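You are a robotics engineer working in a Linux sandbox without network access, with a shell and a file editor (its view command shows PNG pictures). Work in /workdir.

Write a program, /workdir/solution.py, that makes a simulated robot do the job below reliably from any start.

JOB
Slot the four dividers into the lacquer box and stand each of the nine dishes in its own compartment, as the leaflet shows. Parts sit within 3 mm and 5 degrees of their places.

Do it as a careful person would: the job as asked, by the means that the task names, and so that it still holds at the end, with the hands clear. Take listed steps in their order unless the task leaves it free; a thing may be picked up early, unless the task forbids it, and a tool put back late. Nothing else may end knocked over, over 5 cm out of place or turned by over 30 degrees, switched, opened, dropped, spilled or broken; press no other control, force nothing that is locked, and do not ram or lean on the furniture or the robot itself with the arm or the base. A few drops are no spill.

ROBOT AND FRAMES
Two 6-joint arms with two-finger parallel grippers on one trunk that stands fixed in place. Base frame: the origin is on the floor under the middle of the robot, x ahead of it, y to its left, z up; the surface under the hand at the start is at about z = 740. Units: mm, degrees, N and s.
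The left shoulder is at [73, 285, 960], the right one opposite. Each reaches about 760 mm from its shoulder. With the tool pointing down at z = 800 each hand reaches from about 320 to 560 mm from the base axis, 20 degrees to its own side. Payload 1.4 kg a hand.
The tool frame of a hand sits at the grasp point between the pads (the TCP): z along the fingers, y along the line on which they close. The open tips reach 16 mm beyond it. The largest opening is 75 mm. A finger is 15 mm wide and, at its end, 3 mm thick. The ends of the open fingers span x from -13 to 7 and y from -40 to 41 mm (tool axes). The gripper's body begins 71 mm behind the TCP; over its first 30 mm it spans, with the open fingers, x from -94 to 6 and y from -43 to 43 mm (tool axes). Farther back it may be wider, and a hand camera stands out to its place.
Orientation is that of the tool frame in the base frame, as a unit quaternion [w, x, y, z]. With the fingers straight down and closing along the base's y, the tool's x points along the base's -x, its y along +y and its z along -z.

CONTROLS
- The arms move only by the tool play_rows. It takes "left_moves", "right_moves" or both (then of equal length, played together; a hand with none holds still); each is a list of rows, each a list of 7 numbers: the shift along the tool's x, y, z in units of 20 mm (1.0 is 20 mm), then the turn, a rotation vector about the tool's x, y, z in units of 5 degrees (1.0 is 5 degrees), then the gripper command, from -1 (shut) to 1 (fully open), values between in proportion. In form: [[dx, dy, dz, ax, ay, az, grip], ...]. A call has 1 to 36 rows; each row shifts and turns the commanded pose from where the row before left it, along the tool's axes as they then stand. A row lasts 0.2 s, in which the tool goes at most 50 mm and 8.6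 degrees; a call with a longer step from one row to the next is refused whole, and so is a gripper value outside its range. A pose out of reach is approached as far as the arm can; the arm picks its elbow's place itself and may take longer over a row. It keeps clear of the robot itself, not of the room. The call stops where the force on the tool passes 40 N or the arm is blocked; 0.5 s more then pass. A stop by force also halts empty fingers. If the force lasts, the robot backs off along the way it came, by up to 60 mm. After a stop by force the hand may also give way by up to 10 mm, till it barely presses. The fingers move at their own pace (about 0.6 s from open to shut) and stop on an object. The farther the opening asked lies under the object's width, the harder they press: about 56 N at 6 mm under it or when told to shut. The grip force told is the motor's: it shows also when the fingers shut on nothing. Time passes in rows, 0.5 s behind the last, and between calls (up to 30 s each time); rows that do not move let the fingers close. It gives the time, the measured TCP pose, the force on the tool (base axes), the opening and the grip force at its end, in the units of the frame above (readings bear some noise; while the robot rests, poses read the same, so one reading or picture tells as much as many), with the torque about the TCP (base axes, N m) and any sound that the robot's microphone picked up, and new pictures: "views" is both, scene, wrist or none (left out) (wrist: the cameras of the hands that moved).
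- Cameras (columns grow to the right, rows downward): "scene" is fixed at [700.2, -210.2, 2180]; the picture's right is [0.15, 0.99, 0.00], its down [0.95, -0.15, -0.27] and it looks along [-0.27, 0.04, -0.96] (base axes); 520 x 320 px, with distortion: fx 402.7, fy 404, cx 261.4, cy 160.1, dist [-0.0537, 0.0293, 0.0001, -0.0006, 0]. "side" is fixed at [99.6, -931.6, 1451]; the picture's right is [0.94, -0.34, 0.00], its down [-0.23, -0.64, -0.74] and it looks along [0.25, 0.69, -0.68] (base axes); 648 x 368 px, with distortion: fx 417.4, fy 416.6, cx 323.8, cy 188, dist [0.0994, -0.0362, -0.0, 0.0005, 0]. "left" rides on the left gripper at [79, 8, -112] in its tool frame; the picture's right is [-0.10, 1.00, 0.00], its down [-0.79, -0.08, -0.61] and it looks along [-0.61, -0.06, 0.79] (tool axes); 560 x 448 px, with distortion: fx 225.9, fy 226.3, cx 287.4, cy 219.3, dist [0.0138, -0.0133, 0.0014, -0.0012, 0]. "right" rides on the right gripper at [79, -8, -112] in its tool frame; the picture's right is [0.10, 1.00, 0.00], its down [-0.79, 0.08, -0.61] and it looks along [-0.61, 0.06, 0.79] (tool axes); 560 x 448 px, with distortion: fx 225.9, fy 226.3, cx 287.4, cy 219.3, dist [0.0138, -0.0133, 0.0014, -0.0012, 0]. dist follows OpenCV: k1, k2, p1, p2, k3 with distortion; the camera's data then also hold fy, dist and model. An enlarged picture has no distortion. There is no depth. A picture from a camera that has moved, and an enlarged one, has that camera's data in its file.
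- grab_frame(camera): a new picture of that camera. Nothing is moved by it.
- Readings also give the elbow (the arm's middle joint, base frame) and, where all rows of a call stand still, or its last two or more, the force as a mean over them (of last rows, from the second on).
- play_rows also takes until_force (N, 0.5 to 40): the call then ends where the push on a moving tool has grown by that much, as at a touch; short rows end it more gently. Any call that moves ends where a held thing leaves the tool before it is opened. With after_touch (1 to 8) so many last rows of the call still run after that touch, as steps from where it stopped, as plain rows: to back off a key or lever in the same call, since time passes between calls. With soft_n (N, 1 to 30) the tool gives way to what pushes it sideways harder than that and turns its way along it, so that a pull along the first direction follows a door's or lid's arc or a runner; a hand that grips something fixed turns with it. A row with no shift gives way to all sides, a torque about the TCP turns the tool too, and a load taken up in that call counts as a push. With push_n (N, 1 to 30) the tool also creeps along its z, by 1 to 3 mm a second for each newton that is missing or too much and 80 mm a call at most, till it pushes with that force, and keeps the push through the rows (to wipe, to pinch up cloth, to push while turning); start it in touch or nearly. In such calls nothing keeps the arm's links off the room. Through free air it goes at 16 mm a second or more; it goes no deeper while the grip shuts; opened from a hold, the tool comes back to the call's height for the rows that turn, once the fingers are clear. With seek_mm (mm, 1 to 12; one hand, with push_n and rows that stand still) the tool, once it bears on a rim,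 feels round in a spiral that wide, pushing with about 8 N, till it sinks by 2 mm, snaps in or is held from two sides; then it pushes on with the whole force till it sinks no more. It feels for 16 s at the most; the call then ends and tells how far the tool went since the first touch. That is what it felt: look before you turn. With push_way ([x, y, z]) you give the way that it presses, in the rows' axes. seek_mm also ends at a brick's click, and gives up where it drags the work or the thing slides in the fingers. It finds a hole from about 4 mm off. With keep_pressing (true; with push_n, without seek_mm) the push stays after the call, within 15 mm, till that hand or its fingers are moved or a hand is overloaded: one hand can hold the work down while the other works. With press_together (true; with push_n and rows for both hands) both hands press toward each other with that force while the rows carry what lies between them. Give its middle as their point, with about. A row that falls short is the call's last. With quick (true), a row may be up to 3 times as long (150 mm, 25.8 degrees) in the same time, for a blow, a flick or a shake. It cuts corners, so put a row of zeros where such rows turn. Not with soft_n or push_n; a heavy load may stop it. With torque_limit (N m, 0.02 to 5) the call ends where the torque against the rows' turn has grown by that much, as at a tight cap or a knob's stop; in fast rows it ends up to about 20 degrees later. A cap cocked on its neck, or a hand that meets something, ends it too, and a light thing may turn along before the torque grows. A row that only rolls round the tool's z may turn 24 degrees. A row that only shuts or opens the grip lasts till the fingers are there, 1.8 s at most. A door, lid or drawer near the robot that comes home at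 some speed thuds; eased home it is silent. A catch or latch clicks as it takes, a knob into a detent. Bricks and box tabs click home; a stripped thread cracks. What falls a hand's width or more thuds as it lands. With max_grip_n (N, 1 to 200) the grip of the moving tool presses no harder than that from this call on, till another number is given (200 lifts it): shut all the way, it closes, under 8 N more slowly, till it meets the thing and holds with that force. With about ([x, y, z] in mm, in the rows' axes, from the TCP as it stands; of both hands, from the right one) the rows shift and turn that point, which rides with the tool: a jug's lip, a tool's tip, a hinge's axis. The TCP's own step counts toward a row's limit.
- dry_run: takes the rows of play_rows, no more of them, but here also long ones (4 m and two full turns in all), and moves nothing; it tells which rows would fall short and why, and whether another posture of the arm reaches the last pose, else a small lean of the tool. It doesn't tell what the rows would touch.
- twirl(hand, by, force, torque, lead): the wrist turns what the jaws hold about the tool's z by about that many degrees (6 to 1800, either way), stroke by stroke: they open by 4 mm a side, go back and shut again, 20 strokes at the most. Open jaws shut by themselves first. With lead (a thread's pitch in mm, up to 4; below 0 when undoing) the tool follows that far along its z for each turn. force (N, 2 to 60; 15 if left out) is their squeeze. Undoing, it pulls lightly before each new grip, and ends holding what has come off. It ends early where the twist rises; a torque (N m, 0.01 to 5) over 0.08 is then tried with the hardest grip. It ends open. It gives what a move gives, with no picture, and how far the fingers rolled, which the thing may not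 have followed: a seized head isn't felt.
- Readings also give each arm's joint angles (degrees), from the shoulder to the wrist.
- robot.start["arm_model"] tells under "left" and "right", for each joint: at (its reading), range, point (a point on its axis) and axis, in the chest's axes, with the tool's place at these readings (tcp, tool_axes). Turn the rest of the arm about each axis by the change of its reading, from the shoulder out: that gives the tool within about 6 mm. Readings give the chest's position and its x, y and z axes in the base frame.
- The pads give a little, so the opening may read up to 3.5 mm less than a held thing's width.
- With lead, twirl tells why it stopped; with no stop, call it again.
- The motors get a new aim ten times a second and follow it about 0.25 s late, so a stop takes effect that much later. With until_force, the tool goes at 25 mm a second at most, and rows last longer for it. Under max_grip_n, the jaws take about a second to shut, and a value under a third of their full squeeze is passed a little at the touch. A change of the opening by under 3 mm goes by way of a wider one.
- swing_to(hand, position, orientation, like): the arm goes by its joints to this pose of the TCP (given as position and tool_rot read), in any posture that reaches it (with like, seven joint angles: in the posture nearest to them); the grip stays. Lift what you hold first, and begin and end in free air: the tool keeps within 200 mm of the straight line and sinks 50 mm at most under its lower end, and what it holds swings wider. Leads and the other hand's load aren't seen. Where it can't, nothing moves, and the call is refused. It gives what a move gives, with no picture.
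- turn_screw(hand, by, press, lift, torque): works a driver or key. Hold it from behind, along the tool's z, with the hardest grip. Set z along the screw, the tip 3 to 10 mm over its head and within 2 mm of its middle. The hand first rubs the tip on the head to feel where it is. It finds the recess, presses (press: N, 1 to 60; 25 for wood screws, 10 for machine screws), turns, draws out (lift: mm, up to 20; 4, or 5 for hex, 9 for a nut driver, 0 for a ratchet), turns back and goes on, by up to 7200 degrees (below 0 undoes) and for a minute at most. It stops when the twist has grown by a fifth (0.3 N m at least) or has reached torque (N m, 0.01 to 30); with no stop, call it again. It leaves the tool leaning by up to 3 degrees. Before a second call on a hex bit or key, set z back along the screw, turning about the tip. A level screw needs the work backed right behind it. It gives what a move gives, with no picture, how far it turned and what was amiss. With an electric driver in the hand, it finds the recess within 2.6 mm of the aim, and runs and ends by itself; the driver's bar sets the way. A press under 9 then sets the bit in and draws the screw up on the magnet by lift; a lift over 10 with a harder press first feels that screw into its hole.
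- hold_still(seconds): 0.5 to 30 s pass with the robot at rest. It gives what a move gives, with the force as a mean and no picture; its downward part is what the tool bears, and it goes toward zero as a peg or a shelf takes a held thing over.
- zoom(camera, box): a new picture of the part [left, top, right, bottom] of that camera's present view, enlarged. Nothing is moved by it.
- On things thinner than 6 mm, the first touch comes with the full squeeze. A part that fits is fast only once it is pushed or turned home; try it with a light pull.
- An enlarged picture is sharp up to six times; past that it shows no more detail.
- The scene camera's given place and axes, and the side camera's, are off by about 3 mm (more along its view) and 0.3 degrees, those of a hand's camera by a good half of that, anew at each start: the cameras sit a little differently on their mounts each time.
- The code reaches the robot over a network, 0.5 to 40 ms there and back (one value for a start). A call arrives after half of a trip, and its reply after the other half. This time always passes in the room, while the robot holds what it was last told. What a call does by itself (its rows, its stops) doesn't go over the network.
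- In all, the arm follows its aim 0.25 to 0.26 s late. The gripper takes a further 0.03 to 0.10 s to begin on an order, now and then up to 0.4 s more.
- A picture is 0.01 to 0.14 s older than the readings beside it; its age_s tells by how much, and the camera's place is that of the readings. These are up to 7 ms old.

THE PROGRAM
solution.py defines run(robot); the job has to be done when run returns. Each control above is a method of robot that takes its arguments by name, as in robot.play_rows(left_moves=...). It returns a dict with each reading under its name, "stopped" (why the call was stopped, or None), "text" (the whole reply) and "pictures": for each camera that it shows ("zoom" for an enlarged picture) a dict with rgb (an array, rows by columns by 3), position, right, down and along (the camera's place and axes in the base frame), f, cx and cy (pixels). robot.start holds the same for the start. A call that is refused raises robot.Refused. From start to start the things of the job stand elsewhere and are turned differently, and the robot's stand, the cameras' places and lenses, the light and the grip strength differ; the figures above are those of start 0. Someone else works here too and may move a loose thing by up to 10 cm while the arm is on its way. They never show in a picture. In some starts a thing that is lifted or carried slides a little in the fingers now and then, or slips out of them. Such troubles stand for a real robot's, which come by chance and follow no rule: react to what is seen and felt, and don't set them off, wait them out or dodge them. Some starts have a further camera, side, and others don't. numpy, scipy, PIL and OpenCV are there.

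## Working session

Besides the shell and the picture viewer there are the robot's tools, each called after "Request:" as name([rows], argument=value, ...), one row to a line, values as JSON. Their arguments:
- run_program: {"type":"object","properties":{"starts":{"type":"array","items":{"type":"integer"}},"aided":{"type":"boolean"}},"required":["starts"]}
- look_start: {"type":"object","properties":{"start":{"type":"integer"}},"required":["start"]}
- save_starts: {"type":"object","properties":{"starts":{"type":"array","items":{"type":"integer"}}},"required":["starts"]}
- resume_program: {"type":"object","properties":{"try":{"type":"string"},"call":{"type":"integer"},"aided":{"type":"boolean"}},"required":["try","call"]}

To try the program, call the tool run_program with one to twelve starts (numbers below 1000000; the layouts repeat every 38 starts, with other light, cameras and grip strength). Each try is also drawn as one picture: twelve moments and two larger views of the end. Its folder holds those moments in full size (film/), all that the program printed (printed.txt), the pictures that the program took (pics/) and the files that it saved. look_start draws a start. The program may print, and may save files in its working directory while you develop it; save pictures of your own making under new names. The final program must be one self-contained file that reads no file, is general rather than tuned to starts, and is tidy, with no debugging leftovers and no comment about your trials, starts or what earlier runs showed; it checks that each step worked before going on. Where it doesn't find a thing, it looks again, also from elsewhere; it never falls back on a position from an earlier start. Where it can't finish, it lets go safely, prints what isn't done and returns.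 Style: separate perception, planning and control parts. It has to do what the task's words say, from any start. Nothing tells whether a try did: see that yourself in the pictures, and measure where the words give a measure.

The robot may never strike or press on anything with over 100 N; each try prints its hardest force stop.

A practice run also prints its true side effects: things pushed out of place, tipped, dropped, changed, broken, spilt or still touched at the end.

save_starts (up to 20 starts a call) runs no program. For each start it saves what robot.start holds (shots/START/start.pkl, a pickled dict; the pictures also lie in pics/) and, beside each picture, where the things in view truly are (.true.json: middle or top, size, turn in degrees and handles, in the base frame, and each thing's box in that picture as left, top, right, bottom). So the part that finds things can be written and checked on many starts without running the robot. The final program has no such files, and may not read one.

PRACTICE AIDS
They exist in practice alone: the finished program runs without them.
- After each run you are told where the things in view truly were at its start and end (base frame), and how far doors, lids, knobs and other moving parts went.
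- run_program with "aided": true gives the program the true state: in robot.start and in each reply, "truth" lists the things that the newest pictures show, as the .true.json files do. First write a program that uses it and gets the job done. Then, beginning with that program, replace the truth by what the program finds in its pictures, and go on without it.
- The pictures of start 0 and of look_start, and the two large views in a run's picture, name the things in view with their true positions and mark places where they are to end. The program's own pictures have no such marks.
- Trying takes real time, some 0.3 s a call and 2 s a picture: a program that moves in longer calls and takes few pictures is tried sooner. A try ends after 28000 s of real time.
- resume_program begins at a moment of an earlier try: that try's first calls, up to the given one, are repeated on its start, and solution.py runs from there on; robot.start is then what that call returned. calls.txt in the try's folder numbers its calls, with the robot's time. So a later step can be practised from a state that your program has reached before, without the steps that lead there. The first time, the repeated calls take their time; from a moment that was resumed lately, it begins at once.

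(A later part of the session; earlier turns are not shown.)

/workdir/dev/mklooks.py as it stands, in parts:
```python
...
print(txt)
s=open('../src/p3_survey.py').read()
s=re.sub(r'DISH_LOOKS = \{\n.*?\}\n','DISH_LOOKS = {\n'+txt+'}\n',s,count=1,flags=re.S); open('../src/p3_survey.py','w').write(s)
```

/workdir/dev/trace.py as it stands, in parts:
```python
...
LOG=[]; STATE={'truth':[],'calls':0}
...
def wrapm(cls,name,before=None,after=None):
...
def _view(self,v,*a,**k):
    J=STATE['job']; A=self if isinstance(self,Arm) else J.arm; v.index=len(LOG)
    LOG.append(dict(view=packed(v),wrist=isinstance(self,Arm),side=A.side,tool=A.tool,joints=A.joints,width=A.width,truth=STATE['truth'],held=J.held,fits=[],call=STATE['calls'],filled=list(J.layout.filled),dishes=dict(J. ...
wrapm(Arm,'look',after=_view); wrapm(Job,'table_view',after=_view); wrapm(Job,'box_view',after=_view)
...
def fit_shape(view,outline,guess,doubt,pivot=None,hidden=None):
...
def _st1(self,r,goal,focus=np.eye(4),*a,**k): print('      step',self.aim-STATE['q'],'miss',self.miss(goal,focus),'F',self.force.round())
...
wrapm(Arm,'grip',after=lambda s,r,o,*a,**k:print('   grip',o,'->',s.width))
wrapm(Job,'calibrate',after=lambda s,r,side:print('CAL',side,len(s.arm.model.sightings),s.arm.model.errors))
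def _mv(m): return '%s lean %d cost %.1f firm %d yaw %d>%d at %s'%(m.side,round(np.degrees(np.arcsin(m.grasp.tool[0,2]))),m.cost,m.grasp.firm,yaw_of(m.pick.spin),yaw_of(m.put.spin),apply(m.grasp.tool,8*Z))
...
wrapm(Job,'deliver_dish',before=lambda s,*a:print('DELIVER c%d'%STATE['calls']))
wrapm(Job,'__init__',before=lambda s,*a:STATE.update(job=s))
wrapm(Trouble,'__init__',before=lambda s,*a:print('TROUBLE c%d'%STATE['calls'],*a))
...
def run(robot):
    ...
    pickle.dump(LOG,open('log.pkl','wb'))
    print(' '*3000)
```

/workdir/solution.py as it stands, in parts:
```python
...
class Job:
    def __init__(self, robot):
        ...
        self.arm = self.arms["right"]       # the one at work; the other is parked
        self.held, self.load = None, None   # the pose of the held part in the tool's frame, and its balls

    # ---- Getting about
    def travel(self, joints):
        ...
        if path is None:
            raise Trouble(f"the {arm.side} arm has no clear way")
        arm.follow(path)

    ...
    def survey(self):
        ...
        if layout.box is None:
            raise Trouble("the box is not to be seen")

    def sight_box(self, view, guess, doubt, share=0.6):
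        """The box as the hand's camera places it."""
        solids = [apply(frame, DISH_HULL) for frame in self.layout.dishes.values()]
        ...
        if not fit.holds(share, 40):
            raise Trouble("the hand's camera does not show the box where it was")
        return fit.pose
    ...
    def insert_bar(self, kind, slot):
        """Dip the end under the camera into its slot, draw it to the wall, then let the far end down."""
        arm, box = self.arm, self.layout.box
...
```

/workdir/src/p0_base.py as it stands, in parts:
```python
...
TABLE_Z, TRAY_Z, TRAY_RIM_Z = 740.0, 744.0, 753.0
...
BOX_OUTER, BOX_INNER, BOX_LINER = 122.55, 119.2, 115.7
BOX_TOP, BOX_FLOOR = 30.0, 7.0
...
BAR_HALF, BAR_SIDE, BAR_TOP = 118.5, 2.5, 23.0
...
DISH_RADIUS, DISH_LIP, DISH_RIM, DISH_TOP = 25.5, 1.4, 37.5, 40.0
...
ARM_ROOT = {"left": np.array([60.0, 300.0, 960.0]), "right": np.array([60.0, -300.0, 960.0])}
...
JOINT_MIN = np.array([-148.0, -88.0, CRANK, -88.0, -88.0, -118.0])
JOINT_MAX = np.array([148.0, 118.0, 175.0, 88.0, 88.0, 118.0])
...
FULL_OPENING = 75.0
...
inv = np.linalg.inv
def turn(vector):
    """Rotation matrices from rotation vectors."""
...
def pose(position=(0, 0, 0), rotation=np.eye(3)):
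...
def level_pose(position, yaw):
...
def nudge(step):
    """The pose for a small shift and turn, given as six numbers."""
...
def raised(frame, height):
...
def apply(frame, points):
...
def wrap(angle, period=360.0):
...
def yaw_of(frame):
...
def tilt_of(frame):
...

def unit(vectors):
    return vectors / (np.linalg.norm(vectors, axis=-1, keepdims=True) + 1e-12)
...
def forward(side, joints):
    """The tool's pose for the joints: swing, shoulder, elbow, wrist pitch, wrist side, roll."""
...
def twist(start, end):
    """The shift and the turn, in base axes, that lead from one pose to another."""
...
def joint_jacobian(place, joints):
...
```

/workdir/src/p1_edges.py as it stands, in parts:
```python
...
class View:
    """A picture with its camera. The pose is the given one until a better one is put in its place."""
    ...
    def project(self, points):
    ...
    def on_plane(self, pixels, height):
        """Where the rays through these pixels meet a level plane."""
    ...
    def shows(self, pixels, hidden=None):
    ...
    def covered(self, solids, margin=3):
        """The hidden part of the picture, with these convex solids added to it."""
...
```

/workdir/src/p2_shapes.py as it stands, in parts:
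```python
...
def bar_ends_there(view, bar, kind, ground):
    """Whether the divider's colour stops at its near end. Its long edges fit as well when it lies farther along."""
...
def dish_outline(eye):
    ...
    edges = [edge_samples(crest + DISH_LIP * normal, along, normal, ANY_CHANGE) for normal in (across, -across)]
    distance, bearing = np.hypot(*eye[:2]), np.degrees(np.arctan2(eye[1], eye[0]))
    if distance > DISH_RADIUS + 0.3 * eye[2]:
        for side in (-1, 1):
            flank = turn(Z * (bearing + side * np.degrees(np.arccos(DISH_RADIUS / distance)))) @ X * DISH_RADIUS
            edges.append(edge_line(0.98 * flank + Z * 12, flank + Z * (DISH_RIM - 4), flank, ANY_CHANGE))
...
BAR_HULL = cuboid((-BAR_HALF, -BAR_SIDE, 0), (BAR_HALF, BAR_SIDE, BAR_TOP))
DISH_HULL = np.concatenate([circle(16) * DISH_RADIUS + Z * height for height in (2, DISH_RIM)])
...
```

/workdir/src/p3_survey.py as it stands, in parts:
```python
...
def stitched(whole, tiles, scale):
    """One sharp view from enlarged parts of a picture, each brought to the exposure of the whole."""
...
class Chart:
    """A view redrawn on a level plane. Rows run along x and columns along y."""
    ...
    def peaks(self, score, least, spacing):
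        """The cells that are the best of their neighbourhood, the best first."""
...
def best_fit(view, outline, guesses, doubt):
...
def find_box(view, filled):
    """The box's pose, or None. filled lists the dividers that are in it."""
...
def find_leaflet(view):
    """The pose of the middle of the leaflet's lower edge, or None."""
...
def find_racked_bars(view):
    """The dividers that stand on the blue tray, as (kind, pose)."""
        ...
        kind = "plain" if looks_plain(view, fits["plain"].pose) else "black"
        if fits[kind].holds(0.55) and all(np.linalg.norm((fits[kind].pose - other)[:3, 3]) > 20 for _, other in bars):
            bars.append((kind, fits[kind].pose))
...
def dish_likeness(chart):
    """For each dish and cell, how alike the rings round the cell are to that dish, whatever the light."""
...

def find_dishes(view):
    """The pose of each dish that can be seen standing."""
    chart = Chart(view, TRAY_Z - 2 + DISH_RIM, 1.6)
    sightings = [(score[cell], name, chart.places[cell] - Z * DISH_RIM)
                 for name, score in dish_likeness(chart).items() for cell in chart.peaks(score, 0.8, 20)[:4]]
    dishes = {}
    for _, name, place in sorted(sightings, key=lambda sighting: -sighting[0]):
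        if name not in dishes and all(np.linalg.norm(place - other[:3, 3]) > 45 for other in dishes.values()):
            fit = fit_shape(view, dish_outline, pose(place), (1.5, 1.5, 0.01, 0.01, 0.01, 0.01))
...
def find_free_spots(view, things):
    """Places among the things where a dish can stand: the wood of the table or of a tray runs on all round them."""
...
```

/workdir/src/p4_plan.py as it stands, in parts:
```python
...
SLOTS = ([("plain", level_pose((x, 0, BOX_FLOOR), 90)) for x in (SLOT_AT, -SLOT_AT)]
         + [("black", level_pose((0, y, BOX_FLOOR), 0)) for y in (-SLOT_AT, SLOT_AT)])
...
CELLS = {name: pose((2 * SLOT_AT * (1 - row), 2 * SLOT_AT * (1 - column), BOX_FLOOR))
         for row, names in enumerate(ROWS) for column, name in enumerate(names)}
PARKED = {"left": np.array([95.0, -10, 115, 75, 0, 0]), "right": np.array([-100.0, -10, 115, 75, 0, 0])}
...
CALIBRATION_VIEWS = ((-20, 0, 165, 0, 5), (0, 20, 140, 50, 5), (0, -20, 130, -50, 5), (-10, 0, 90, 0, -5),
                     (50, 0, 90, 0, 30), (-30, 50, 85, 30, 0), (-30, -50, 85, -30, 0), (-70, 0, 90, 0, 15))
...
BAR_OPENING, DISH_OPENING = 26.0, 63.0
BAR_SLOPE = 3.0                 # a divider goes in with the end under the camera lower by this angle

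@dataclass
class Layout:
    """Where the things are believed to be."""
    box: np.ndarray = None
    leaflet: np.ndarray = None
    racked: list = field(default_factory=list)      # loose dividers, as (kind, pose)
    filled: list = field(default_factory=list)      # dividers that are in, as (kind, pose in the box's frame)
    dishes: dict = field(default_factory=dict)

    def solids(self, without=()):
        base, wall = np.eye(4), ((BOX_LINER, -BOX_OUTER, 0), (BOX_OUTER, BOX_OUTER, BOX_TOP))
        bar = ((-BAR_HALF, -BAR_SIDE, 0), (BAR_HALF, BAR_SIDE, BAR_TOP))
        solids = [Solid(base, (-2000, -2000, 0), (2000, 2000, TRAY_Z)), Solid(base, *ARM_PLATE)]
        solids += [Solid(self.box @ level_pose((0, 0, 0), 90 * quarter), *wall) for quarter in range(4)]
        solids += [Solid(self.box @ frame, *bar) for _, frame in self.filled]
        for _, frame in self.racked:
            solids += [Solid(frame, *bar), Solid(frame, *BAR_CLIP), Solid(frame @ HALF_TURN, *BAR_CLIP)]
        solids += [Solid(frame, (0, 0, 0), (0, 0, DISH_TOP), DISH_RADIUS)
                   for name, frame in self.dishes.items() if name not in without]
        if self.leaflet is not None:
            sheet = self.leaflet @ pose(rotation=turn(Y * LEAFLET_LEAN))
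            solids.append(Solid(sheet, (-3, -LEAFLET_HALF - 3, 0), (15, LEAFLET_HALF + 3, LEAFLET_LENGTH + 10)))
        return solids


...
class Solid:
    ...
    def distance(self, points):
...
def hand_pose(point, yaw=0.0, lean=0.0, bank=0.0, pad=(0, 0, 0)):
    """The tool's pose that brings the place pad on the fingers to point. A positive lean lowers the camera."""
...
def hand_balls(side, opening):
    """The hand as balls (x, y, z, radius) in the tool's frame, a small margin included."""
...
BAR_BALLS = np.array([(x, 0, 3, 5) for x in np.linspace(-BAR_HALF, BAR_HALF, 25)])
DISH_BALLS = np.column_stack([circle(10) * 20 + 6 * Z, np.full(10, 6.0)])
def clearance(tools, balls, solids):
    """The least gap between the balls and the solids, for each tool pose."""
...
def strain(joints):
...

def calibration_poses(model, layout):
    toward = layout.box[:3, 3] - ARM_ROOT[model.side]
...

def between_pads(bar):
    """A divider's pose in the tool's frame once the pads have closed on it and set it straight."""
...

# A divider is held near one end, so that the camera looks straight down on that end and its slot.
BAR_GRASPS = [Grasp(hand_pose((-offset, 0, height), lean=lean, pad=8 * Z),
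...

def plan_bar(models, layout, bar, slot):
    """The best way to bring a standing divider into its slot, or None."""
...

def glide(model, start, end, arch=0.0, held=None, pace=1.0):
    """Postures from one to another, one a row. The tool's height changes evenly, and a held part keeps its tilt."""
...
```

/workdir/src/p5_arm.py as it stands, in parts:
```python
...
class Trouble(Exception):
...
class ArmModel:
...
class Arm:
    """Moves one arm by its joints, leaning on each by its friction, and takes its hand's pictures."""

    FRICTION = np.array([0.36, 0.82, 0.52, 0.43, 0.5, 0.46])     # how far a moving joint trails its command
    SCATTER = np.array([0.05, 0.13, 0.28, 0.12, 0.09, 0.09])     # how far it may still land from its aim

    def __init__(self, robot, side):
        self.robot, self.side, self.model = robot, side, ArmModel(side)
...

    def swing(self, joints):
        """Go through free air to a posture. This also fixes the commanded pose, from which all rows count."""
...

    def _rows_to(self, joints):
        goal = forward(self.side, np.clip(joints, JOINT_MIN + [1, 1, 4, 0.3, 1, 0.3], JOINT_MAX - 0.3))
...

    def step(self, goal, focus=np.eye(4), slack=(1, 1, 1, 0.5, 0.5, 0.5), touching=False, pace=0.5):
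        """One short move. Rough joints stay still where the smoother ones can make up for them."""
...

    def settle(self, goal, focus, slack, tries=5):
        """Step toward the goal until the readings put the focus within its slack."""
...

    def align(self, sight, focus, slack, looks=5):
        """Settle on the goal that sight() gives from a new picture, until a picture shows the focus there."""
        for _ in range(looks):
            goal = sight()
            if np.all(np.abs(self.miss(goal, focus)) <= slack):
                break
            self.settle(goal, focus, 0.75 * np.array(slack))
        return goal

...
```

View /workdir/dev/a.png

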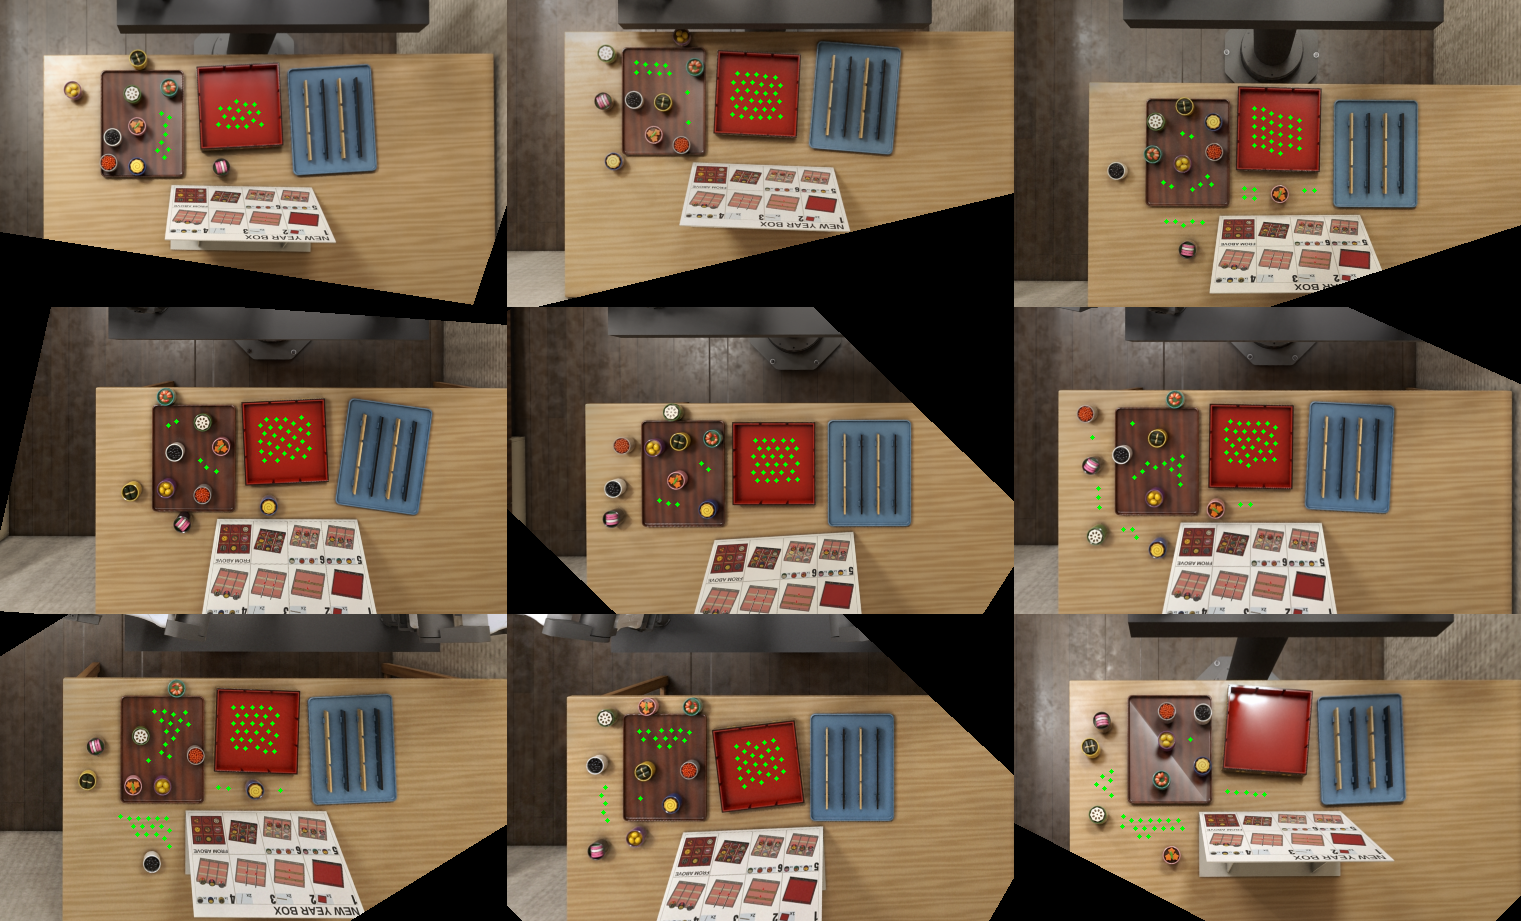

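```bash
cd /workdir; python3 - <<'E'
import re
def sub(f,a,b):
    s=open(f).read(); assert s.count(a)==1,(f,a,s.count(a)); open(f,'w').write(s.replace(a,b))
f='src/p5_arm.py'; s=open(f).read()
i=s.index('    def step(self, goal'); j=s.index('    def settle(')
s=s[:i]+'''    def posture(self, goal, focus, slack, joint_sets=JOINT_SETS):
        """Joints that bring the focus to the goal. Rough joints stay still where smoother ones can make up for them."""
        ideal = self.model.joints(goal)
        if not np.all((ideal > JOINT_MIN + [0, 0, 7, 0, 0, 0]) & (ideal < JOINT_MAX + 1)):
            raise Trouble(f"the {self.side} arm cannot reach there")
        undo = inv(goal @ focus)
        jacobian = joint_jacobian(lambda at: undo @ self.model.tool(at) @ focus, ideal) / np.array(slack)[:, None]
        choices = []
        for moving in joint_sets:
            off = np.where(moving, 0, self.joints - ideal)
            off[moving] = np.linalg.lstsq(jacobian[:, moving], -jacobian @ off, rcond=None)[0]
            left = np.abs(jacobian @ off)
            choices.append(((left.max() > 0.7, left @ left + ((jacobian * self.SCATTER * moving) ** 2).sum()), off))
        return ideal + min(choices, key=lambda choice: choice[0])[1]

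    def step(self, goal, focus=np.eye(4), slack=(1, 1, 1, 0.5, 0.5, 0.5), touching=False, pace=0.5):
        self.follow(glide(self.model, self.joints, self.posture(goal, focus, slack), pace=pace), touching)

    def feel_along(self, goals, focus, slack):
        """Pass through nearby poses in touch with something. The elbow, the roughest joint, takes no part."""
        self.follow([self.posture(goal, focus, slack, [np.arange(6) != 2]) for goal in goals], touching=True)

'''+s[j:]
s=s.replace('''# how far it may still land from its aim
''','''# how far it may still land from its aim
    JOINT_SETS = np.array(list(itertools.product((False, True), repeat=6))[1:])
''')
s=s.replace('''            goal = sight()
            if np.all(np.abs(self.miss(goal, focus)) <= slack):
                break
            self.settle(goal, focus, 0.75 * np.array(slack))
        return goal''','''            goal = sight()
            if np.all(np.abs(self.miss(goal, focus)) <= slack):
                break
            self.settle(goal, focus, 0.75 * np.array(slack), tries=4)
        return goal''').replace('def align(self, sight, focus, slack, looks=5)','def align(self, sight, focus, slack, looks=3)')
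open(f,'w').write(s)

f='src/p4_plan.py'
sub(f,'''    dishes: dict = field(default_factory=dict)

''','''    dishes: dict = field(default_factory=dict)
    placed: set = field(default_factory=set)        # dishes that were seen to stand in their places
    spots: list = field(default_factory=list)       # where a dish could stand, if nothing else does

    def in_box(self, points, margin=0.0):
        return np.abs(apply(inv(self.box), points)[..., :2]).max(-1) < BOX_OUTER + margin

    def rests(self, name, near):
        """Free places where this dish can be put down for a while, the nearest first."""
        places = [spot for spot in self.spots if not self.in_box(spot[:3, 3], DISH_RADIUS + 10)]
        places += [self.box @ cell for other, cell in CELLS.items() if other != name]
        free = [place for place in places
                if all(distance(place, frame) > 62 for other, frame in self.dishes.items() if other != name)]
        return sorted(free, key=partial(distance, near))

''')
sub(f,'''@dataclass
class Move:
    side: str
    grasp: Grasp
    pick: Station
    put: Station
    target: np.ndarray
    cost: float
''','''@dataclass
class Move:
    side: str
    grasp: Grasp
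    pick: Station
    cost: float
    stopover: np.ndarray = None     # where a dish is put down to be taken anew


@dataclass
class Load:
    """The part in the hand."""
    name: str               # a dish's name or a divider's kind
    pose: np.ndarray        # in the tool's frame
    grasp: Grasp
    stopover: np.ndarray = None

    def corners(self, tool):
        return apply(tool @ self.pose, DISH_HULL if self.name in CELLS else BAR_HULL)

    def balls(self):
        balls = DISH_BALLS if self.name in CELLS else BAR_BALLS
        return np.column_stack([apply(self.pose, balls[:, :3]), balls[:, 3]])
''')
s=open(f).read()
i=s.index('def calibration_poses'); j=s.index('def between_pads')
s=s[:i]+'''def viewpoint(model, layout, point, yaw, least_lean):
    """An easy and clear pose for looking down from about this point, or None."""
    tools = np.array([hand_pose(point, yaw, lean) for lean in range(least_lean, 50, 5)])
    easy = (strain(model.joints(tools)) < 2) & (clearance(tools, hand_balls(model.side, FULL_OPENING), layout.solids()) > 18)
    return tools[easy.argmax()] if easy.any() else None


def bearing_from(side, point):
    toward = point - ARM_ROOT[side]
    return np.degrees(np.arctan2(toward[1], toward[0]))


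def calibration_views(model, layout):
    frame = level_pose(layout.box[:3, 3], bearing_from(model.side, layout.box[:3, 3]))
    tools = [viewpoint(model, layout, apply(frame, (ahead, aside, height)), yaw_of(frame) + yaw, least_lean)
             for ahead, aside, height, yaw, least_lean in CALIBRATION_VIEWS]
    return [tool for tool in tools if tool is not None]


def side_views(model, layout, slot):
    """Poses from which the camera sees a divider in this slot from the side, where its height shows."""
    frame = layout.box @ slot
    inward = np.sign(inv(slot)[1, 3])
    tools = [viewpoint(model, layout, apply(frame, (along, inward * aside, height)), yaw_of(frame) - inward * yaw, 0)
             for along, aside, height, yaw in ((-10, 80, 90, 20), (-10, -70, 90, -20), (-30, 85, 80, 0),
                                               (-30, -75, 80, 0), (-50, 50, 80, 0))]
    return [tool for tool in tools if tool is not None]


def entry_pose(depth, gap, aside=0.0, slope=BAR_SLOPE):
    """A divider on its way in, in its slot's frame: its low corner is depth under the rim and gap from the wall."""
    return pose((gap - BOX_INNER, aside, BOX_TOP - BOX_FLOOR - depth), turn(-Y * slope)) @ pose(X * BAR_HALF)


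'''+s[j:]
i=s.index('def plan_bar'); j=s.index('def glide')
s=s[:i]+'''def slot_stations(model, layout, slot, grasps):
    return stations(model, layout.box @ slot, grasps, (0, 180), [42 * Z], hand_balls(model.side, 14), layout.solids())


def plan_bar(models, layout, bar, slot):
    """The best way to take a standing divider for this slot, or None."""
    moves = []
    for side, model in models.items():
        pick_costs, picks = stations(model, bar, BAR_GRASPS, (0, 180), [45 * Z, 45 * Z - 12 * X],
                                     hand_balls(side, BAR_OPENING), layout.solids())
        costs = 0.5 * pick_costs + slot_stations(model, layout, slot, BAR_GRASPS)[0]
        moves += [Move(side, grasp, pick, grasp.cost + cost)
                  for grasp, pick, cost in zip(BAR_GRASPS, picks, costs) if np.isfinite(cost)]
    return min(moves, key=lambda move: move.cost, default=None)


def dish_stations(model, layout, name, place, grasps):
    return stations(model, pose(place[:3, 3]), grasps, range(-150, 151, 10), DISH_WAYS,
                    hand_balls(model.side, DISH_OPENING), layout.solids([name]))


def plan_dish(models, layout, name, rests=()):
    """The first of the cheapest moves that bring a dish to its compartment, by way of these resting places, or None."""
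    places = [layout.dishes[name], layout.box @ CELLS[name], *rests]
    holding = np.array([grasp.cost for grasp in DISH_GRASPS])
    loose = np.array([not grasp.firm for grasp in DISH_GRASPS])
    points = np.array([place[:3, 3] for place in places])
    lengths = np.linalg.norm(points[:, None] - points, axis=-1)[..., None]
    effort = 5 + holding + lengths * np.where(loose, 0.04, 0.002) + np.where(layout.in_box(points)[:, None] & loose, np.inf, 0)
    effort[:, 1] += holding
    sides, steps, picks = list(models), [], []
    for side in sides:
        costs, chosen = zip(*(dish_stations(models[side], layout, name, place, DISH_GRASPS) for place in places))
        steps.append(0.6 * np.array(costs)[:, None] + costs + effort)
        picks.append(chosen[0])
    steps = np.stack(steps, 2)
    totals, onward = dijkstra(steps.min((2, 3)).T, indices=1, return_predecessors=True)
    if onward[0] < 0:
        return None
    hand, index = np.unravel_index(steps[0, onward[0]].argmin(), steps.shape[2:])
    return Move(sides[hand], DISH_GRASPS[index], picks[hand][index], totals[0], places[onward[0]] if onward[0] > 1 else None)


'''+s[j:]
open(f,'w').write(s)
sub('src/p0_base.py','''def unit(vectors):''','''def distance(first, second):
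    return np.linalg.norm((first - second)[:3, 3])


def unit(vectors):''')
sub('src/p2_shapes.py','''    distance, bearing = np.hypot(*eye[:2]), np.degrees(np.arctan2(eye[1], eye[0]))
    if distance > DISH_RADIUS''','''    away, bearing = np.hypot(*eye[:2]), np.degrees(np.arctan2(eye[1], eye[0]))
    if away > DISH_RADIUS''')
sub('src/p2_shapes.py','DISH_RADIUS / distance','DISH_RADIUS / away')
sub('src/p3_survey.py','np.linalg.norm((fits[kind].pose - other)[:3, 3]) > 20','distance(fits[kind].pose, other) > 20')
sub('src/p3_survey.py','''def find_dishes(view):
    """The pose of each dish that can be seen standing."""
    chart = Chart(view, TRAY_Z - 2 + DISH_RIM, 1.6)
    sightings = [(score[cell], name, chart.places[cell] - Z * DISH_RIM)
                 for name, score in dish_likeness(chart).items() for cell in chart.peaks(score, 0.8, 20)[:4]]
    dishes = {}
    for _, name, place in sorted(sightings, key=lambda sighting: -sighting[0]):
''','''def find_dishes(view, box):
    """The pose of each dish that can be seen standing."""
    chart = Chart(view, TRAY_Z - 2 + DISH_RIM, 1.6)
    sightings = [(score[cell], name, chart.places[cell])
                 for name, score in dish_likeness(chart).items() for cell in chart.peaks(score, 0.8, 20)[:4]]
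    dishes = {}
    for _, name, rim in sorted(sightings, key=lambda sighting: -sighting[0]):
        if np.abs(apply(inv(box), rim)[:2]).max() < BOX_OUTER:
            rim = view.on_plane(view.project(rim), TABLE_Z + BOX_FLOOR + DISH_RIM)[0]
        place = rim - Z * DISH_RIM
''')
E
cat > src/p6_job.py <<'E'
# ======================================================================================================
# Control: the job
# ======================================================================================================

BAR_GRIP, DISH_GRIP = 45.0, 30.0
LOW_CORNER = pose(-X * BAR_HALF)
WALL_PULL = -3.5                # a divider's end is drawn this far past the wall, so that it stays against it
WELL_PLACED = 1.8               # a dish that is farther than this from its place is set again
MOST_SETBACKS = 7


class Job:
    def __init__(self, robot):
        self.robot, self.layout = robot, Layout()
        self.arms = {side: Arm(robot, side) for side in ("right", "left")}
        self.models = {side: arm.model for side, arm in self.arms.items()}
        self.arm = self.arms["right"]       # the one at work; the other is parked
        self.load = None
        self.perch = None                   # the posture in free air from which the hand has gone down to work

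    # ---- Getting about

    def travel(self, joints):
        arm, load = self.arm, self.load
        balls = hand_balls(arm.side, max(arm.width, arm.opening))
        path = route(arm.model, arm.joints, joints, np.concatenate([balls, load.balls()]) if load else balls,
                     self.layout.solids(), load and load.pose) if np.isfinite(joints).all() else None
        if path is None:
            raise Trouble(f"the {arm.side} arm has no clear way")
        self.perch = None
        arm.follow(path)
        self.perch = joints

    def travel_to(self, tool):
        self.travel(self.arm.model.joints(tool))

    def park(self):
        joints = PARKED[self.arm.side].copy()
        if self.load:
            joints[3] = min(joints[3] - np.degrees(np.arcsin(self.load.grasp.tool[0, 2])), JOINT_MAX[3] - 2)
        if np.abs(self.arm.joints - joints).max() > 5:
            self.travel(joints)

    def use(self, side):
        if self.arm.side != side:
            self.park()
            self.arm, self.perch = self.arms[side], None
        return self.arm

    def fold_arms(self):
        for side, arm in self.arms.items():
            arm.take_stock()
            folded = np.concatenate([arm.joints[:1], PARKED[side][1:]])
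            arm.follow(np.concatenate([glide(arm.model, arm.joints, folded), glide(arm.model, folded, PARKED[side])]))

    def back_off(self):
        """After a setback, bring the hand into free air and see whether it still holds its part."""
        arm, perch, self.perch = self.arm, self.perch, None
        if perch is not None:
            arm.follow(glide(arm.model, arm.joints, perch, pace=0.4), touching=True)
        arm.take_stock()
        if self.load:
            self.load.stopover = None
            if not self.holds(self.load.name):
                self.load = None

    def holds(self, name):
        least, most = (38, 58) if name in CELLS else (1.2, 7.5)
        return least < self.arm.width < most

    def take(self, load, force):
        opening = self.arm.opening
        self.arm.grip(0, force)
        if not self.holds(load.name):
            self.arm.grip(opening)
            raise Trouble(f"the fingers missed the {title(load.name)}")
        self.load = load

    def release(self, opening):
        self.arm.grip(opening)
        self.load = None

    # ---- Looking

    def table_view(self):
        whole = View(self.robot.grab_frame(camera="scene")["pictures"]["scene"])
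        size = whole.size * 0.35
        corners = [(whole.size - size) * (column, row) for row in (0, 0.5, 1) for column in (0, 0.5, 1)]
        return stitched(whole, [self.enlarged(corner, corner + size) for corner in corners], 3)

    def enlarged(self, low, high):
        return View(self.robot.zoom(camera="scene", box=[int(edge) for edge in (*low, *high)])["pictures"]["zoom"])

    def survey(self):
        """Look over the table afresh. Only what is in the box is carried over, and only if it is still there."""
        self.park()
        view, before = self.table_view(), self.layout
        box = find_box(view, before.filled)
        if box is None:
            raise Trouble("the box is not to be seen")
        racked, dishes = find_racked_bars(view), find_dishes(view, box)
        placed = {name for name in before.placed & set(dishes) if distance(dishes[name], box @ CELLS[name]) < 3}
        things = [box, *dishes.values(), *(bar for _, bar in racked), *before.spots]
        spots = find_free_spots(view, things) + list(dishes.values())
        self.layout = Layout(box, find_leaflet(view), racked, before.filled, dishes, placed, spots)

    def sight_box(self, view, guess, doubt, share=0.6):
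        """The box as the hand's camera places it."""
        solids = [apply(guess @ inv(self.layout.box) @ frame, DISH_HULL) for frame in self.layout.dishes.values()]
        hidden = view.covered(solids + ([self.load.corners(self.arm.tool)] if self.load else []))
        outline, doubt = partial(box_outline, filled=self.layout.filled), np.repeat([doubt, doubt / 3], 3)
        fits = []
        for scatter in np.random.default_rng(0).normal(size=(6, 6)) * np.linspace(0, 1, 6)[:, None] ** 0.3:
            pivot = self.arm.tool @ nudge(scatter * doubt)
            fits.append(fit_shape(view, outline, pivot @ inv(self.arm.tool) @ guess, doubt, pivot, hidden))
            fit = max(fits, key=lambda fit: fit.share)
            if fit.holds(0.85) or fit.holds(share) and sum(other.share > fit.share - 0.02 for other in fits) > 1:
                break
        if not fit.holds(share, 40):
            raise Trouble("the hand's camera does not show the box where it was")
        return fit.pose

    def calibrate(self):
        """Learn the arms' errors from views of the box. They count only if the box has stayed in its place."""
        box = self.layout.box
        for side in self.arms:
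            arm, misses = self.use(side), 0
            arm.model.forget()
            for tool in calibration_views(arm.model, self.layout):
                self.travel_to(tool)
                try:
                    seen = self.sight_box(arm.look(), box, 4 if arm.model.sightings else 9, 0.68)
                    arm.model.learn(arm.joints, box @ inv(seen) @ arm.tool)
                except Trouble:
                    misses += 1
                    if misses > 2:
                        raise
        self.survey()
        if np.any(np.abs(twist(box, self.layout.box)) > (2, 2, 2, 1, 1, 0.6)):
            raise Trouble("the box has moved")
        self.calibrated = True

    # ---- Dividers

    def sight_bar(self, view, kind, ground, guess, doubt):
        pivot = pose(self.arm.tool[:3, 3], guess[:3, :3])
        fit = fit_shape(view, partial(bar_outline, kind=kind, ground=ground), guess, doubt, pivot)
        if not (fit.holds(0.5) and bar_ends_there(view, fit.pose, kind, ground)):
            raise Trouble(f"the hand's camera does not show the {title(kind)} where it was")
        return fit.pose

    def fetch_bar(self, kind, slot):
        racked = self.layout.racked
        moves = {index: plan_bar(self.models, self.layout, bar, slot) for index, (other, bar) in enumerate(racked) if other == kind}
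        index = min(filter(moves.get, moves), key=lambda index: moves[index].cost, default=None)
        if index is None:
            raise Trouble(f"no {title(kind)} is to be seen within reach")
        move = moves[index]
        arm, bar, hold = self.use(move.side), racked[index][1] @ move.pick.spin, move.grasp.tool
        ground = "box" if self.layout.in_box(bar[:3, 3]) else "tray"
        focus, slack = pose(rotation=hold[:3, :3].T), (2.5, 1.5, 2, 1, 0.7, 0.6)

        def sight(doubt=(2, 2, 0.7, 0.1, 0.1, 0.4)):
            nonlocal bar
            bar = self.sight_bar(arm.look(), kind, ground, bar, doubt)
            return bar @ hold

        arm.opening = BAR_OPENING
        self.travel_to(pose(move.pick.way) @ bar @ hold)
        goal = sight((5, 5, 1.5, 0.2, 0.2, 1))
        arm.settle(pose(move.pick.way / 2) @ goal, focus, (3, 3, 3, 1, 1, 1))
        arm.settle(goal, focus, slack)
        goal = arm.align(sight, focus, slack)
        self.take(Load(kind, between_pads(inv(arm.tool) @ bar), move.grasp), BAR_GRIP)
        del racked[index]
        arm.step(raised(arm.tool, 14), self.load.pose, (1, 1, 2, 1, 0.5, 0.5), touching=True, pace=0.25)
        arm.step(pose(move.pick.way) @ goal)

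    def insert_bar(self, slot):
        """Dip the end under the camera into its slot, draw it to the wall, then let the far end down."""
        arm, load, box = self.arm, self.load, self.layout.box

        def at(depth, gap, aside=0.0, slope=BAR_SLOPE):
            return box @ slot @ entry_pose(depth, gap, aside, slope) @ inv(load.pose)

        def sight(depth, gap):
            nonlocal box
            box = self.sight_box(arm.look(), box, 1.5)
            return at(depth, gap)

        self.travel_to(at(-20, 12, slope=0))
        view = arm.look()
        load.pose = inv(arm.tool) @ self.sight_bar(view, load.name, "box", arm.tool @ load.pose, (3, 0.5, 0.3, 0.1, 0.1, 0.2))
        box, corner = self.sight_box(view, box, 4), load.pose @ LOW_CORNER
        arm.settle(at(-6, 1.5), corner, (1.5, 1.5, 2, 0.6, 0.5, 0.5))
        arm.align(partial(sight, -3, 1.5), corner, (0.9, 0.9, 2.2, 1.3, 0.8, 0.35))
        arm.step(at(4, 1.0), corner, (0.5, 0.5, 1.5, 2, 1.2, 0.3), touching=True, pace=0.15)
        slack = (0.5, 0.5, 1, 1.5, 1, 0.15)
        arm.feel_along([at(4 + 0.4 * row, max(WALL_PULL, -1.5 * row), aside)
                        for row, aside in enumerate((0, 0, 0, 1.5, 2.5, 0, -1.5, -2.5, 0, 0))], corner, slack)
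        gap, aside, high = arm.miss(sight(7, 0.5), corner)[:3]
        entered = abs(gap) < 2 and abs(aside) < 1.8 and high < 4.5
        if entered:
            arm.feel_along([at(depth, WALL_PULL) for depth in np.arange(8, 21, 1.5)], corner, slack)
            arm.feel_along([at(21, -1, slope=slope) for slope in np.linspace(BAR_SLOPE, -0.3, 7)], corner, slack)
            sight(0, 0)
            ends = apply(inv(box @ slot) @ arm.tool @ load.pose, [-X * BAR_HALF, X * BAR_HALF])
            entered = ends[:, 2].max() < 14
        if not entered:
            arm.step(at(-8, 1.5), corner, slack, touching=True, pace=0.25)
        return entered

    def inspect_bar(self, kind, slot):
        """Look from the side whether a divider has gone right down. If not, note where it stands."""
        arm, layout = self.arm, self.layout
        outline = partial(bar_outline, kind=kind, ground="box")
        arm.opening = FULL_OPENING
        for tool in side_views(arm.model, layout, slot)[:3]:
            self.travel_to(tool)
            view = arm.look()
            box = self.sight_box(view, layout.box, 4)
            home = fit_shape(view, outline, box @ slot, (0.5, 0.3, 0.4, 0.5, 0.1, 0.1))
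            high = best_fit(view, outline, [box @ slot @ stand for stand in HIGH_STANDS], (3, 2, 3, 2, 1.5, 1))
            if home.holds(max(0.45, high.share - 0.1)):
                layout.filled.append((kind, slot))
                return
            if high.holds(0.55):
                layout.racked.append((kind, layout.box @ inv(box) @ high.pose))
                return
        raise Trouble(f"the {title(kind)} is not to be seen in its slot")

    def deliver_bar(self, kind, slot):
        (put,) = slot_stations(self.arm.model, self.layout, slot, [self.load.grasp])[1]
        if put is None:
            raise Trouble(f"the slot for the {title(kind)} is out of reach")
        slot = slot @ put.spin
        if not any(self.insert_bar(slot) for _ in range(4)):
            raise Trouble(f"the {title(kind)} does not go into its slot")
        self.release(14)
        self.arm.step(pose(put.way) @ self.arm.tool)
        self.inspect_bar(kind, slot)

    # ---- Dishes

    def sight_dish(self, view, name, guess, doubt):
        nearer = [apply(frame, DISH_HULL) for other, frame in self.layout.dishes.items()
                  if other != name and distance(frame, view.pose) < distance(guess, view.pose)]
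        fit = fit_shape(view, dish_outline, guess, doubt, guess @ pose(Z * DISH_RIM), view.covered(nearer, 1))
        if not (fit.holds(0.55) and looks_like(view, fit.pose, name)):
            raise Trouble(f"the hand's camera does not show the {title(name)} where it was")
        return fit.pose

    def fetch_dish(self, name):
        layout = self.layout
        if name not in layout.dishes:
            raise Trouble(f"the {title(name)} is not to be seen")
        move = plan_dish(self.models, layout, name)
        if move is None or move.cost > 13:
            move = plan_dish(self.models, layout, name, layout.rests(name, layout.dishes[name])[:45])
        if move is None:
            raise Trouble(f"the {title(name)} is out of reach")
        arm, hold, way = self.use(move.side), move.grasp.tool, pose(move.pick.way)
        dish = pose(layout.dishes[name][:3, 3]) @ move.pick.spin
        focus, slack = pose(8 * Z, hold[:3, :3].T), (2.5, 2, 2.5, 1.2, 2, 3)

        def sight(doubt=2.0):
            nonlocal dish
            dish = self.sight_dish(arm.look(), name, dish, (doubt, doubt, 2, 2, 2, 0.01))
            return pose(apply(dish, 26 * Z) - 26 * Z) @ move.pick.spin @ hold

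        arm.opening = DISH_OPENING
        self.travel_to(way @ dish @ hold)
        goal = sight(5.0)
        arm.settle(pose(0.6 * move.pick.way) @ goal, focus, (3, 2, 3, 2, 2, 3))
        arm.settle(goal, focus, slack)
        goal = arm.align(sight, focus, slack)
        self.take(Load(name, inv(arm.tool) @ dish, move.grasp, move.stopover), DISH_GRIP)
        del layout.dishes[name]
        arm.step(way @ goal)

    def deliver_dish(self, name):
        """Put the dish where it was meant to go, or else on the nearest free place that the hand can reach."""
        layout, load = self.layout, self.load
        wanted = layout.box @ CELLS[name] if load.stopover is None else load.stopover
        for place in (wanted, *layout.rests(name, wanted)):
            (put,) = dish_stations(self.arm.model, layout, name, place, [load.grasp])[1]
            if put and (load.grasp.firm or not layout.in_box(place[:3, 3])):
                break
        else:
            raise Trouble(f"there is no place within reach for the {title(name)}")
        self.stand_dish(pose(place[:3, 3]) @ put.spin, put.way)
        off = inv(layout.box @ CELLS[name]) @ layout.dishes[name]
        if np.hypot(*off[:2, 3]) < WELL_PLACED and tilt_of(off) < 4:
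            layout.placed.add(name)

    def stand_dish(self, place, way):
        """Lower the dish, steering by the box if it goes in there, let go, and note where it has come to stand."""
        arm, load, box = self.arm, self.load, self.layout.box
        target, in_box = inv(box) @ place, self.layout.in_box(place[:3, 3])

        def at(height):
            rotation = (box @ target @ load.grasp.tool)[:3, :3]
            askew = np.degrees(np.cross(rotation @ load.pose[:3, 2], box[:3, 2]))
            rotation = turn(askew * min(1, 4 / (np.linalg.norm(askew) + 1e-9))) @ rotation
            dip = 20 * np.sin(np.radians(tilt_of(rotation @ load.pose[:3, :3])))
            return pose(apply(box @ target, Z * (height + dip)) - rotation @ load.pose[:3, 3], rotation)

        def sight(height, doubt=1.5):
            nonlocal box
            view = arm.look()
            load.pose = inv(arm.tool) @ self.sight_dish(view, load.name, arm.tool @ load.pose, (doubt, 1, doubt, 2, doubt, 0.01))
            box = self.sight_box(view, box, doubt) if in_box else box
            return at(height)

        self.travel_to(pose(way) @ place @ load.grasp.tool)
        arm.settle(pose(0.7 * way) @ sight(0, 4), load.pose, (3, 3, 3, 1.5, 1.5, 3))
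        arm.settle(at(5), load.pose, (1.5, 1.5, 2, 1.2, 1.2, 3))
        if in_box:
            arm.align(partial(sight, 2), load.pose, (0.8, 0.8, 1.8, 1.5, 1.5, 4))
        arm.step(at(-0.5 if in_box else -5), load.pose, (0.5, 0.5, 0.7, 2.5, 2.5, 5), touching=True)
        dish = arm.tool @ load.pose
        self.release(DISH_OPENING - 2)
        self.layout.dishes[load.name] = place
        view = arm.look()
        box = self.sight_box(view, box, 1.5) if in_box else box
        seen = self.sight_dish(view, load.name, *((box @ target, (2, 2, 0.3, 2, 2, 0.01)) if in_box else (dish, (3, 3, 3, 2, 2, 0.01))))
        self.layout.dishes[load.name] = self.layout.box @ inv(box) @ seen
        arm.step(pose(way) @ arm.tool)

    # ---- The order of the work

    def next_step(self):
        """What the leaflet asks for next, or None when all is in."""
        layout = self.layout
        if not self.calibrated:
            return self.calibrate
        if len(layout.filled) < len(SLOTS):
            return partial(self.deliver_bar if self.load else self.fetch_bar, *SLOTS[len(layout.filled)])
        if self.load:
            return partial(self.deliver_dish, self.load.name)
        return next((partial(self.fetch_dish, name) for name in CELLS if name not in layout.placed), None)

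    def undone(self):
        return ([title(kind) for kind, _ in SLOTS[len(self.layout.filled):]]
                + [title(name) for name in CELLS if name not in self.layout.placed])

    def work(self):
        """Go through the steps until a fresh look over the table finds nothing left, or nothing gets on any more."""
        self.fold_arms()
        fewest, idle, upset, looked = np.inf, 0, False, False
        while idle < 3 * MOST_SETBACKS and (self.undone() or not looked):
            idle, fewest = (0, len(self.undone())) if len(self.undone()) < fewest else (idle + 1, fewest)
            try:
                if upset:
                    self.back_off()
                step = None if upset or self.layout.box is None else self.next_step()
                (step or self.survey)()
                upset, looked = False, step is None
            except (Trouble, self.robot.Refused) as trouble:
                print(f"Setback: {trouble}")
                upset = True


def run(robot):
    job = Job(robot)
    job.work()
    print("Not in place: " + ", ".join(job.undone()) if job.undone() else "All dividers and dishes are in their places.")
E
python3 - <<'E'
def sub(f,a,b):
    s=open(f).read(); assert s.count(a)==1,(f,a,s.count(a)); open(f,'w').write(s.replace(a,b))
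f='/workdir/src/p5_arm.py'; s=open(f).read()
i=s.index('    def swing('); j=s.index('    def _rows_to')
s=s[:i]+'''    def take_stock(self):
        """Swing up a little in free air. This fixes the commanded pose, from which all rows count."""
        joints = np.clip(self.joints - [0, 2, 0, -2, 0, 0], JOINT_MIN + [1, 1, 12, 1, 1, 1], JOINT_MAX - 2)
        goal = forward(self.side, joints)
        self._read(self.robot.swing_to(hand=self.side, position=goal[:3, 3].tolist(),
                                       orientation=np.roll(Rotation.from_matrix(goal[:3, :3]).as_quat(), 1).tolist()))
        self.aim, self.command, self.leaning = joints, goal, np.zeros(6)

'''+s[j:]
open(f,'w').write(s)
sub('/workdir/src/p6_job.py','''        self.load = None
        self.perch''','''        self.load, self.calibrated = None, False
        self.perch''')
sub('/workdir/src/p4_plan.py','''@dataclass
class Layout:''','''def title(name):
    return f"{name} {'dish' if name in CELLS else 'divider'}"


@dataclass
class Layout:''')
sub('/workdir/src/p4_plan.py','''# A divider is held near one end''','''# How a divider stands in its slot's frame when one end or both have stayed on the rim.
HIGH_STANDS = [pose(Z * height, turn(Y * slope)) for height, slope in ((12, 5.6), (12, -5.6), (23, 0))]

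# A divider is held near one end''')
sub('/workdir/src/p3_survey.py','''def find_dishes(''','''def looks_like(view, dish, name):
    """Whether what stands at this pose has the colours of the named dish."""
    rim = apply(dish, Z * DISH_RIM)
    chart = Chart(view, rim[2], 1.6, rim[:2] - 32, rim[:2] + 32.1)
    scores = {other: score[19:22, 19:22].max() for other, score in dish_likeness(chart).items()}
    view.note = "%.2f %s %.2f" % (scores[name], *max(((o, s) for o, s in scores.items() if o != name), key=lambda p: p[1]))
    return True


def find_dishes(''')
f='/workdir/dev/trace.py'; s=open(f).read()
i=s.index("wrapm(Job,'calibrate'"); j=s.index("wrapm(Job,'__init__'")
s=s[:i]+'''wrapm(Job,'calibrate',after=lambda s,r:[print('CAL',m.side,len(m.sightings),m.errors) for m in s.models.values()])
wrapm(Arm,'feel_along',_st0,lambda s,r,goals,focus,*a:_st1(s,r,goals[-1],focus))
def _mv(m): return m and '%s lean %d cost %.1f firm %d yaw %d at %s via %s'%(m.side,round(np.degrees(np.arcsin(m.grasp.tool[0,2]))),m.cost,m.grasp.firm,yaw_of(m.pick.spin),apply(m.grasp.tool,8*Z),None if m.stopover is None else m.stopover[:3,3])
def wrapf(name,after):
    g=globals()[name]
    def f(*a,**k):
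        r=g(*a,**k); after(r,*a,**k); return r
    globals()[name]=f
wrapf('plan_bar',lambda r,*a:print(' PLAN',_mv(r))); wrapf('plan_dish',lambda r,*a:print(' PLAN',_mv(r)))
wrapf('looks_like',lambda r,v,*a:print('      like',r,getattr(v,'note','')))
for _n in ('fetch_bar','fetch_dish','deliver_bar','deliver_dish','inspect_bar'):
    wrapm(Job,_n,before=lambda s,k,*a,_n=_n:print(_n.upper(),k,'c%d'%STATE['calls']))
wrapm(Job,'insert_bar',after=lambda s,r,*a:print(' INSERTED',r))
def _off(L,n): o=inv(L.box@CELLS[n])@L.dishes[n]; return '%s %s %.1f'%(n,o[:3,3],tilt_of(o))
def _true(n):
    T={t['name']:t for t in STATE['truth']}
    if n+' dish' not in T or 'lacquer box' not in T: return ''
    b=T['lacquer box']; return 'true %s'%(apply(inv(level_pose(b['centre'],wrap(b['yaw'],90))@CELLS[n]),T[n+' dish']['centre'])[:2])
wrapm(Job,'deliver_dish',after=lambda s,r,n:print(' STOOD',_off(s.layout,n),_true(n)))
wrapm(Job,'survey',after=lambda s,r:print('SURVEY #%d c%d box'%(len(LOG)-1,STATE['calls']),s.layout.box[:2,3],'%.1f'%yaw_of(s.layout.box),'bars',len(s.layout.racked),'+',len(s.layout.filled),'dishes',len(s.layout.dishes),'placed',len(s.layout.placed),'leaflet',s.layout.leaflet is not None,*['|'+n[:4]+str((inv(s.layout.box@CELLS[n])@d)[:2,3].round(1)) for n,d in s.layout.dishes.items() if s.layout.in_box(d[:3,3])]))
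def _save(s,*a):
    import copy
    STATE.setdefault('saves',{})[STATE['calls']]=copy.deepcopy(dict(layout=vars(s.layout),side=s.arm.side,arms={k:dict({a:b for a,b in vars(A).items() if a not in('robot','model')},model=vars(A.model)) for k,A in s.arms.items()}))
wrapm(Job,'fetch_bar',before=_save); wrapm(Job,'fetch_dish',before=_save)
'''+s[j:]
s=s.replace("held=J.held,","held=J.load and J.load.pose,").replace("    print(' '*3000)","    pickle.dump(STATE.get('saves'),open('saves.pkl','wb'))\n    print(' '*3000)")
open(f,'w').write(s)
E
cat dev/t9.py
```

```text
from lib import *
LEAF={0:(602.6,-77,-1),15:(555.6,-28,-2),12:(701.7,29,0),17:(700,55.5,0),22:(763.7,24.7,3.4),24:(701,-95,0),28:(650,-46.5,0),34:(704.5,-62,2.6),6:(649,-30.5,0),7:(647,18,-1),32:(750,55,0)}
def true_layout(s):
    T=util.truth(s); g=lambda n:[t for t in T if t['name'].endswith(n)]; b=g('box')[0]
    L=Layout(level_pose(b['centre'][:2]+[740],wrap(b['yaw'],90)))
    l=LEAF.get(s) or (g('serving tray')[0]['centre'][0]+185,g('serving tray')[0]['centre'][1]+280,0); L.leaflet=level_pose((l[0],l[1],740),l[2])
    L.racked=[(t['name'][:5],level_pose(t['centre'][:2]+[744],t['yaw'])) for t in g('divider')]
    L.dishes={t['name'][:-5]:pose(t['centre'][:2]+[t['centre'][2]-20]) for t in g('dish')}
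    return L
M={s:ArmModel(s) for s in('left','right')}
if __name__=='__main__':
  for s in map(int,sys.argv[1:]) if sys.argv[1:] else range(38):
    L=true_layout(s); out=[]; t0=time.time()
    for kind,slot in SLOTS:
        c=[(plan_bar(M,L,P,slot),i) for i,(k,P) in enumerate(L.racked) if k==kind]; ok=[x for x in c if x[0]]
        if ok:
            m,i=min(ok,key=lambda x:x[0].cost); q=M[m.side].joints(L.box@slot@m.put.spin@m.grasp.tool)
            out.append('%s%.0f(l%d o%d e%d)'%(m.side[0],m.cost,round(np.degrees(np.arcsin(m.grasp.tool[0,2]))),-apply(m.grasp.tool,8*Z)[0],q[2]) if m.cost>4 else '.')
        else: i=c[0][1]; out.append('NOBAR')
        L.racked.pop(i); L.filled.append((kind,slot))
    for n,cell in CELLS.items():
        ch=plan_dish(M,L,n,[L.box@cell],[])
        if not ch or ch[0].cost>14:
            p=L.dishes[n][:3,3]; u=unit((p-ARM_ROOT['right'])*[1,1,0])
            rests=[pose(p+u*d) for d in(-140,-100,-70,-40,40,70,100)]+[pose((x,y,742)) for x in (400,480,560) for y in(-450,-370,-290,-210)]
            S=L.solids((n,))[1:]; rests=[r for r in rests if min(o.distance(r[:3,3]+Z*15) for o in S)>36]+[L.box@c for k,c in CELLS.items() if k!=n and np.linalg.norm(L.dishes[k][:3,3]-(L.box@c)[:3,3])>10]
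            ch=plan_dish(M,L,n,[L.box@cell],rests)
        out.append('NO:'+n if not ch else '.' if len(ch)==1 and ch[0].cost<11 else n[:4]+':'+'>'.join('%s%.0f(l%d%s)'%(m.side[0],m.cost,round(np.degrees(np.arcsin(m.grasp.tool[0,2]))),'' if m.grasp.firm else ' c%.0f'%m.grasp.cost) for m in ch))
        L.dishes[n]=L.box@cell
    print(s,'%.0fs'%(time.time()-t0),' '.join(out),flush=True)
```

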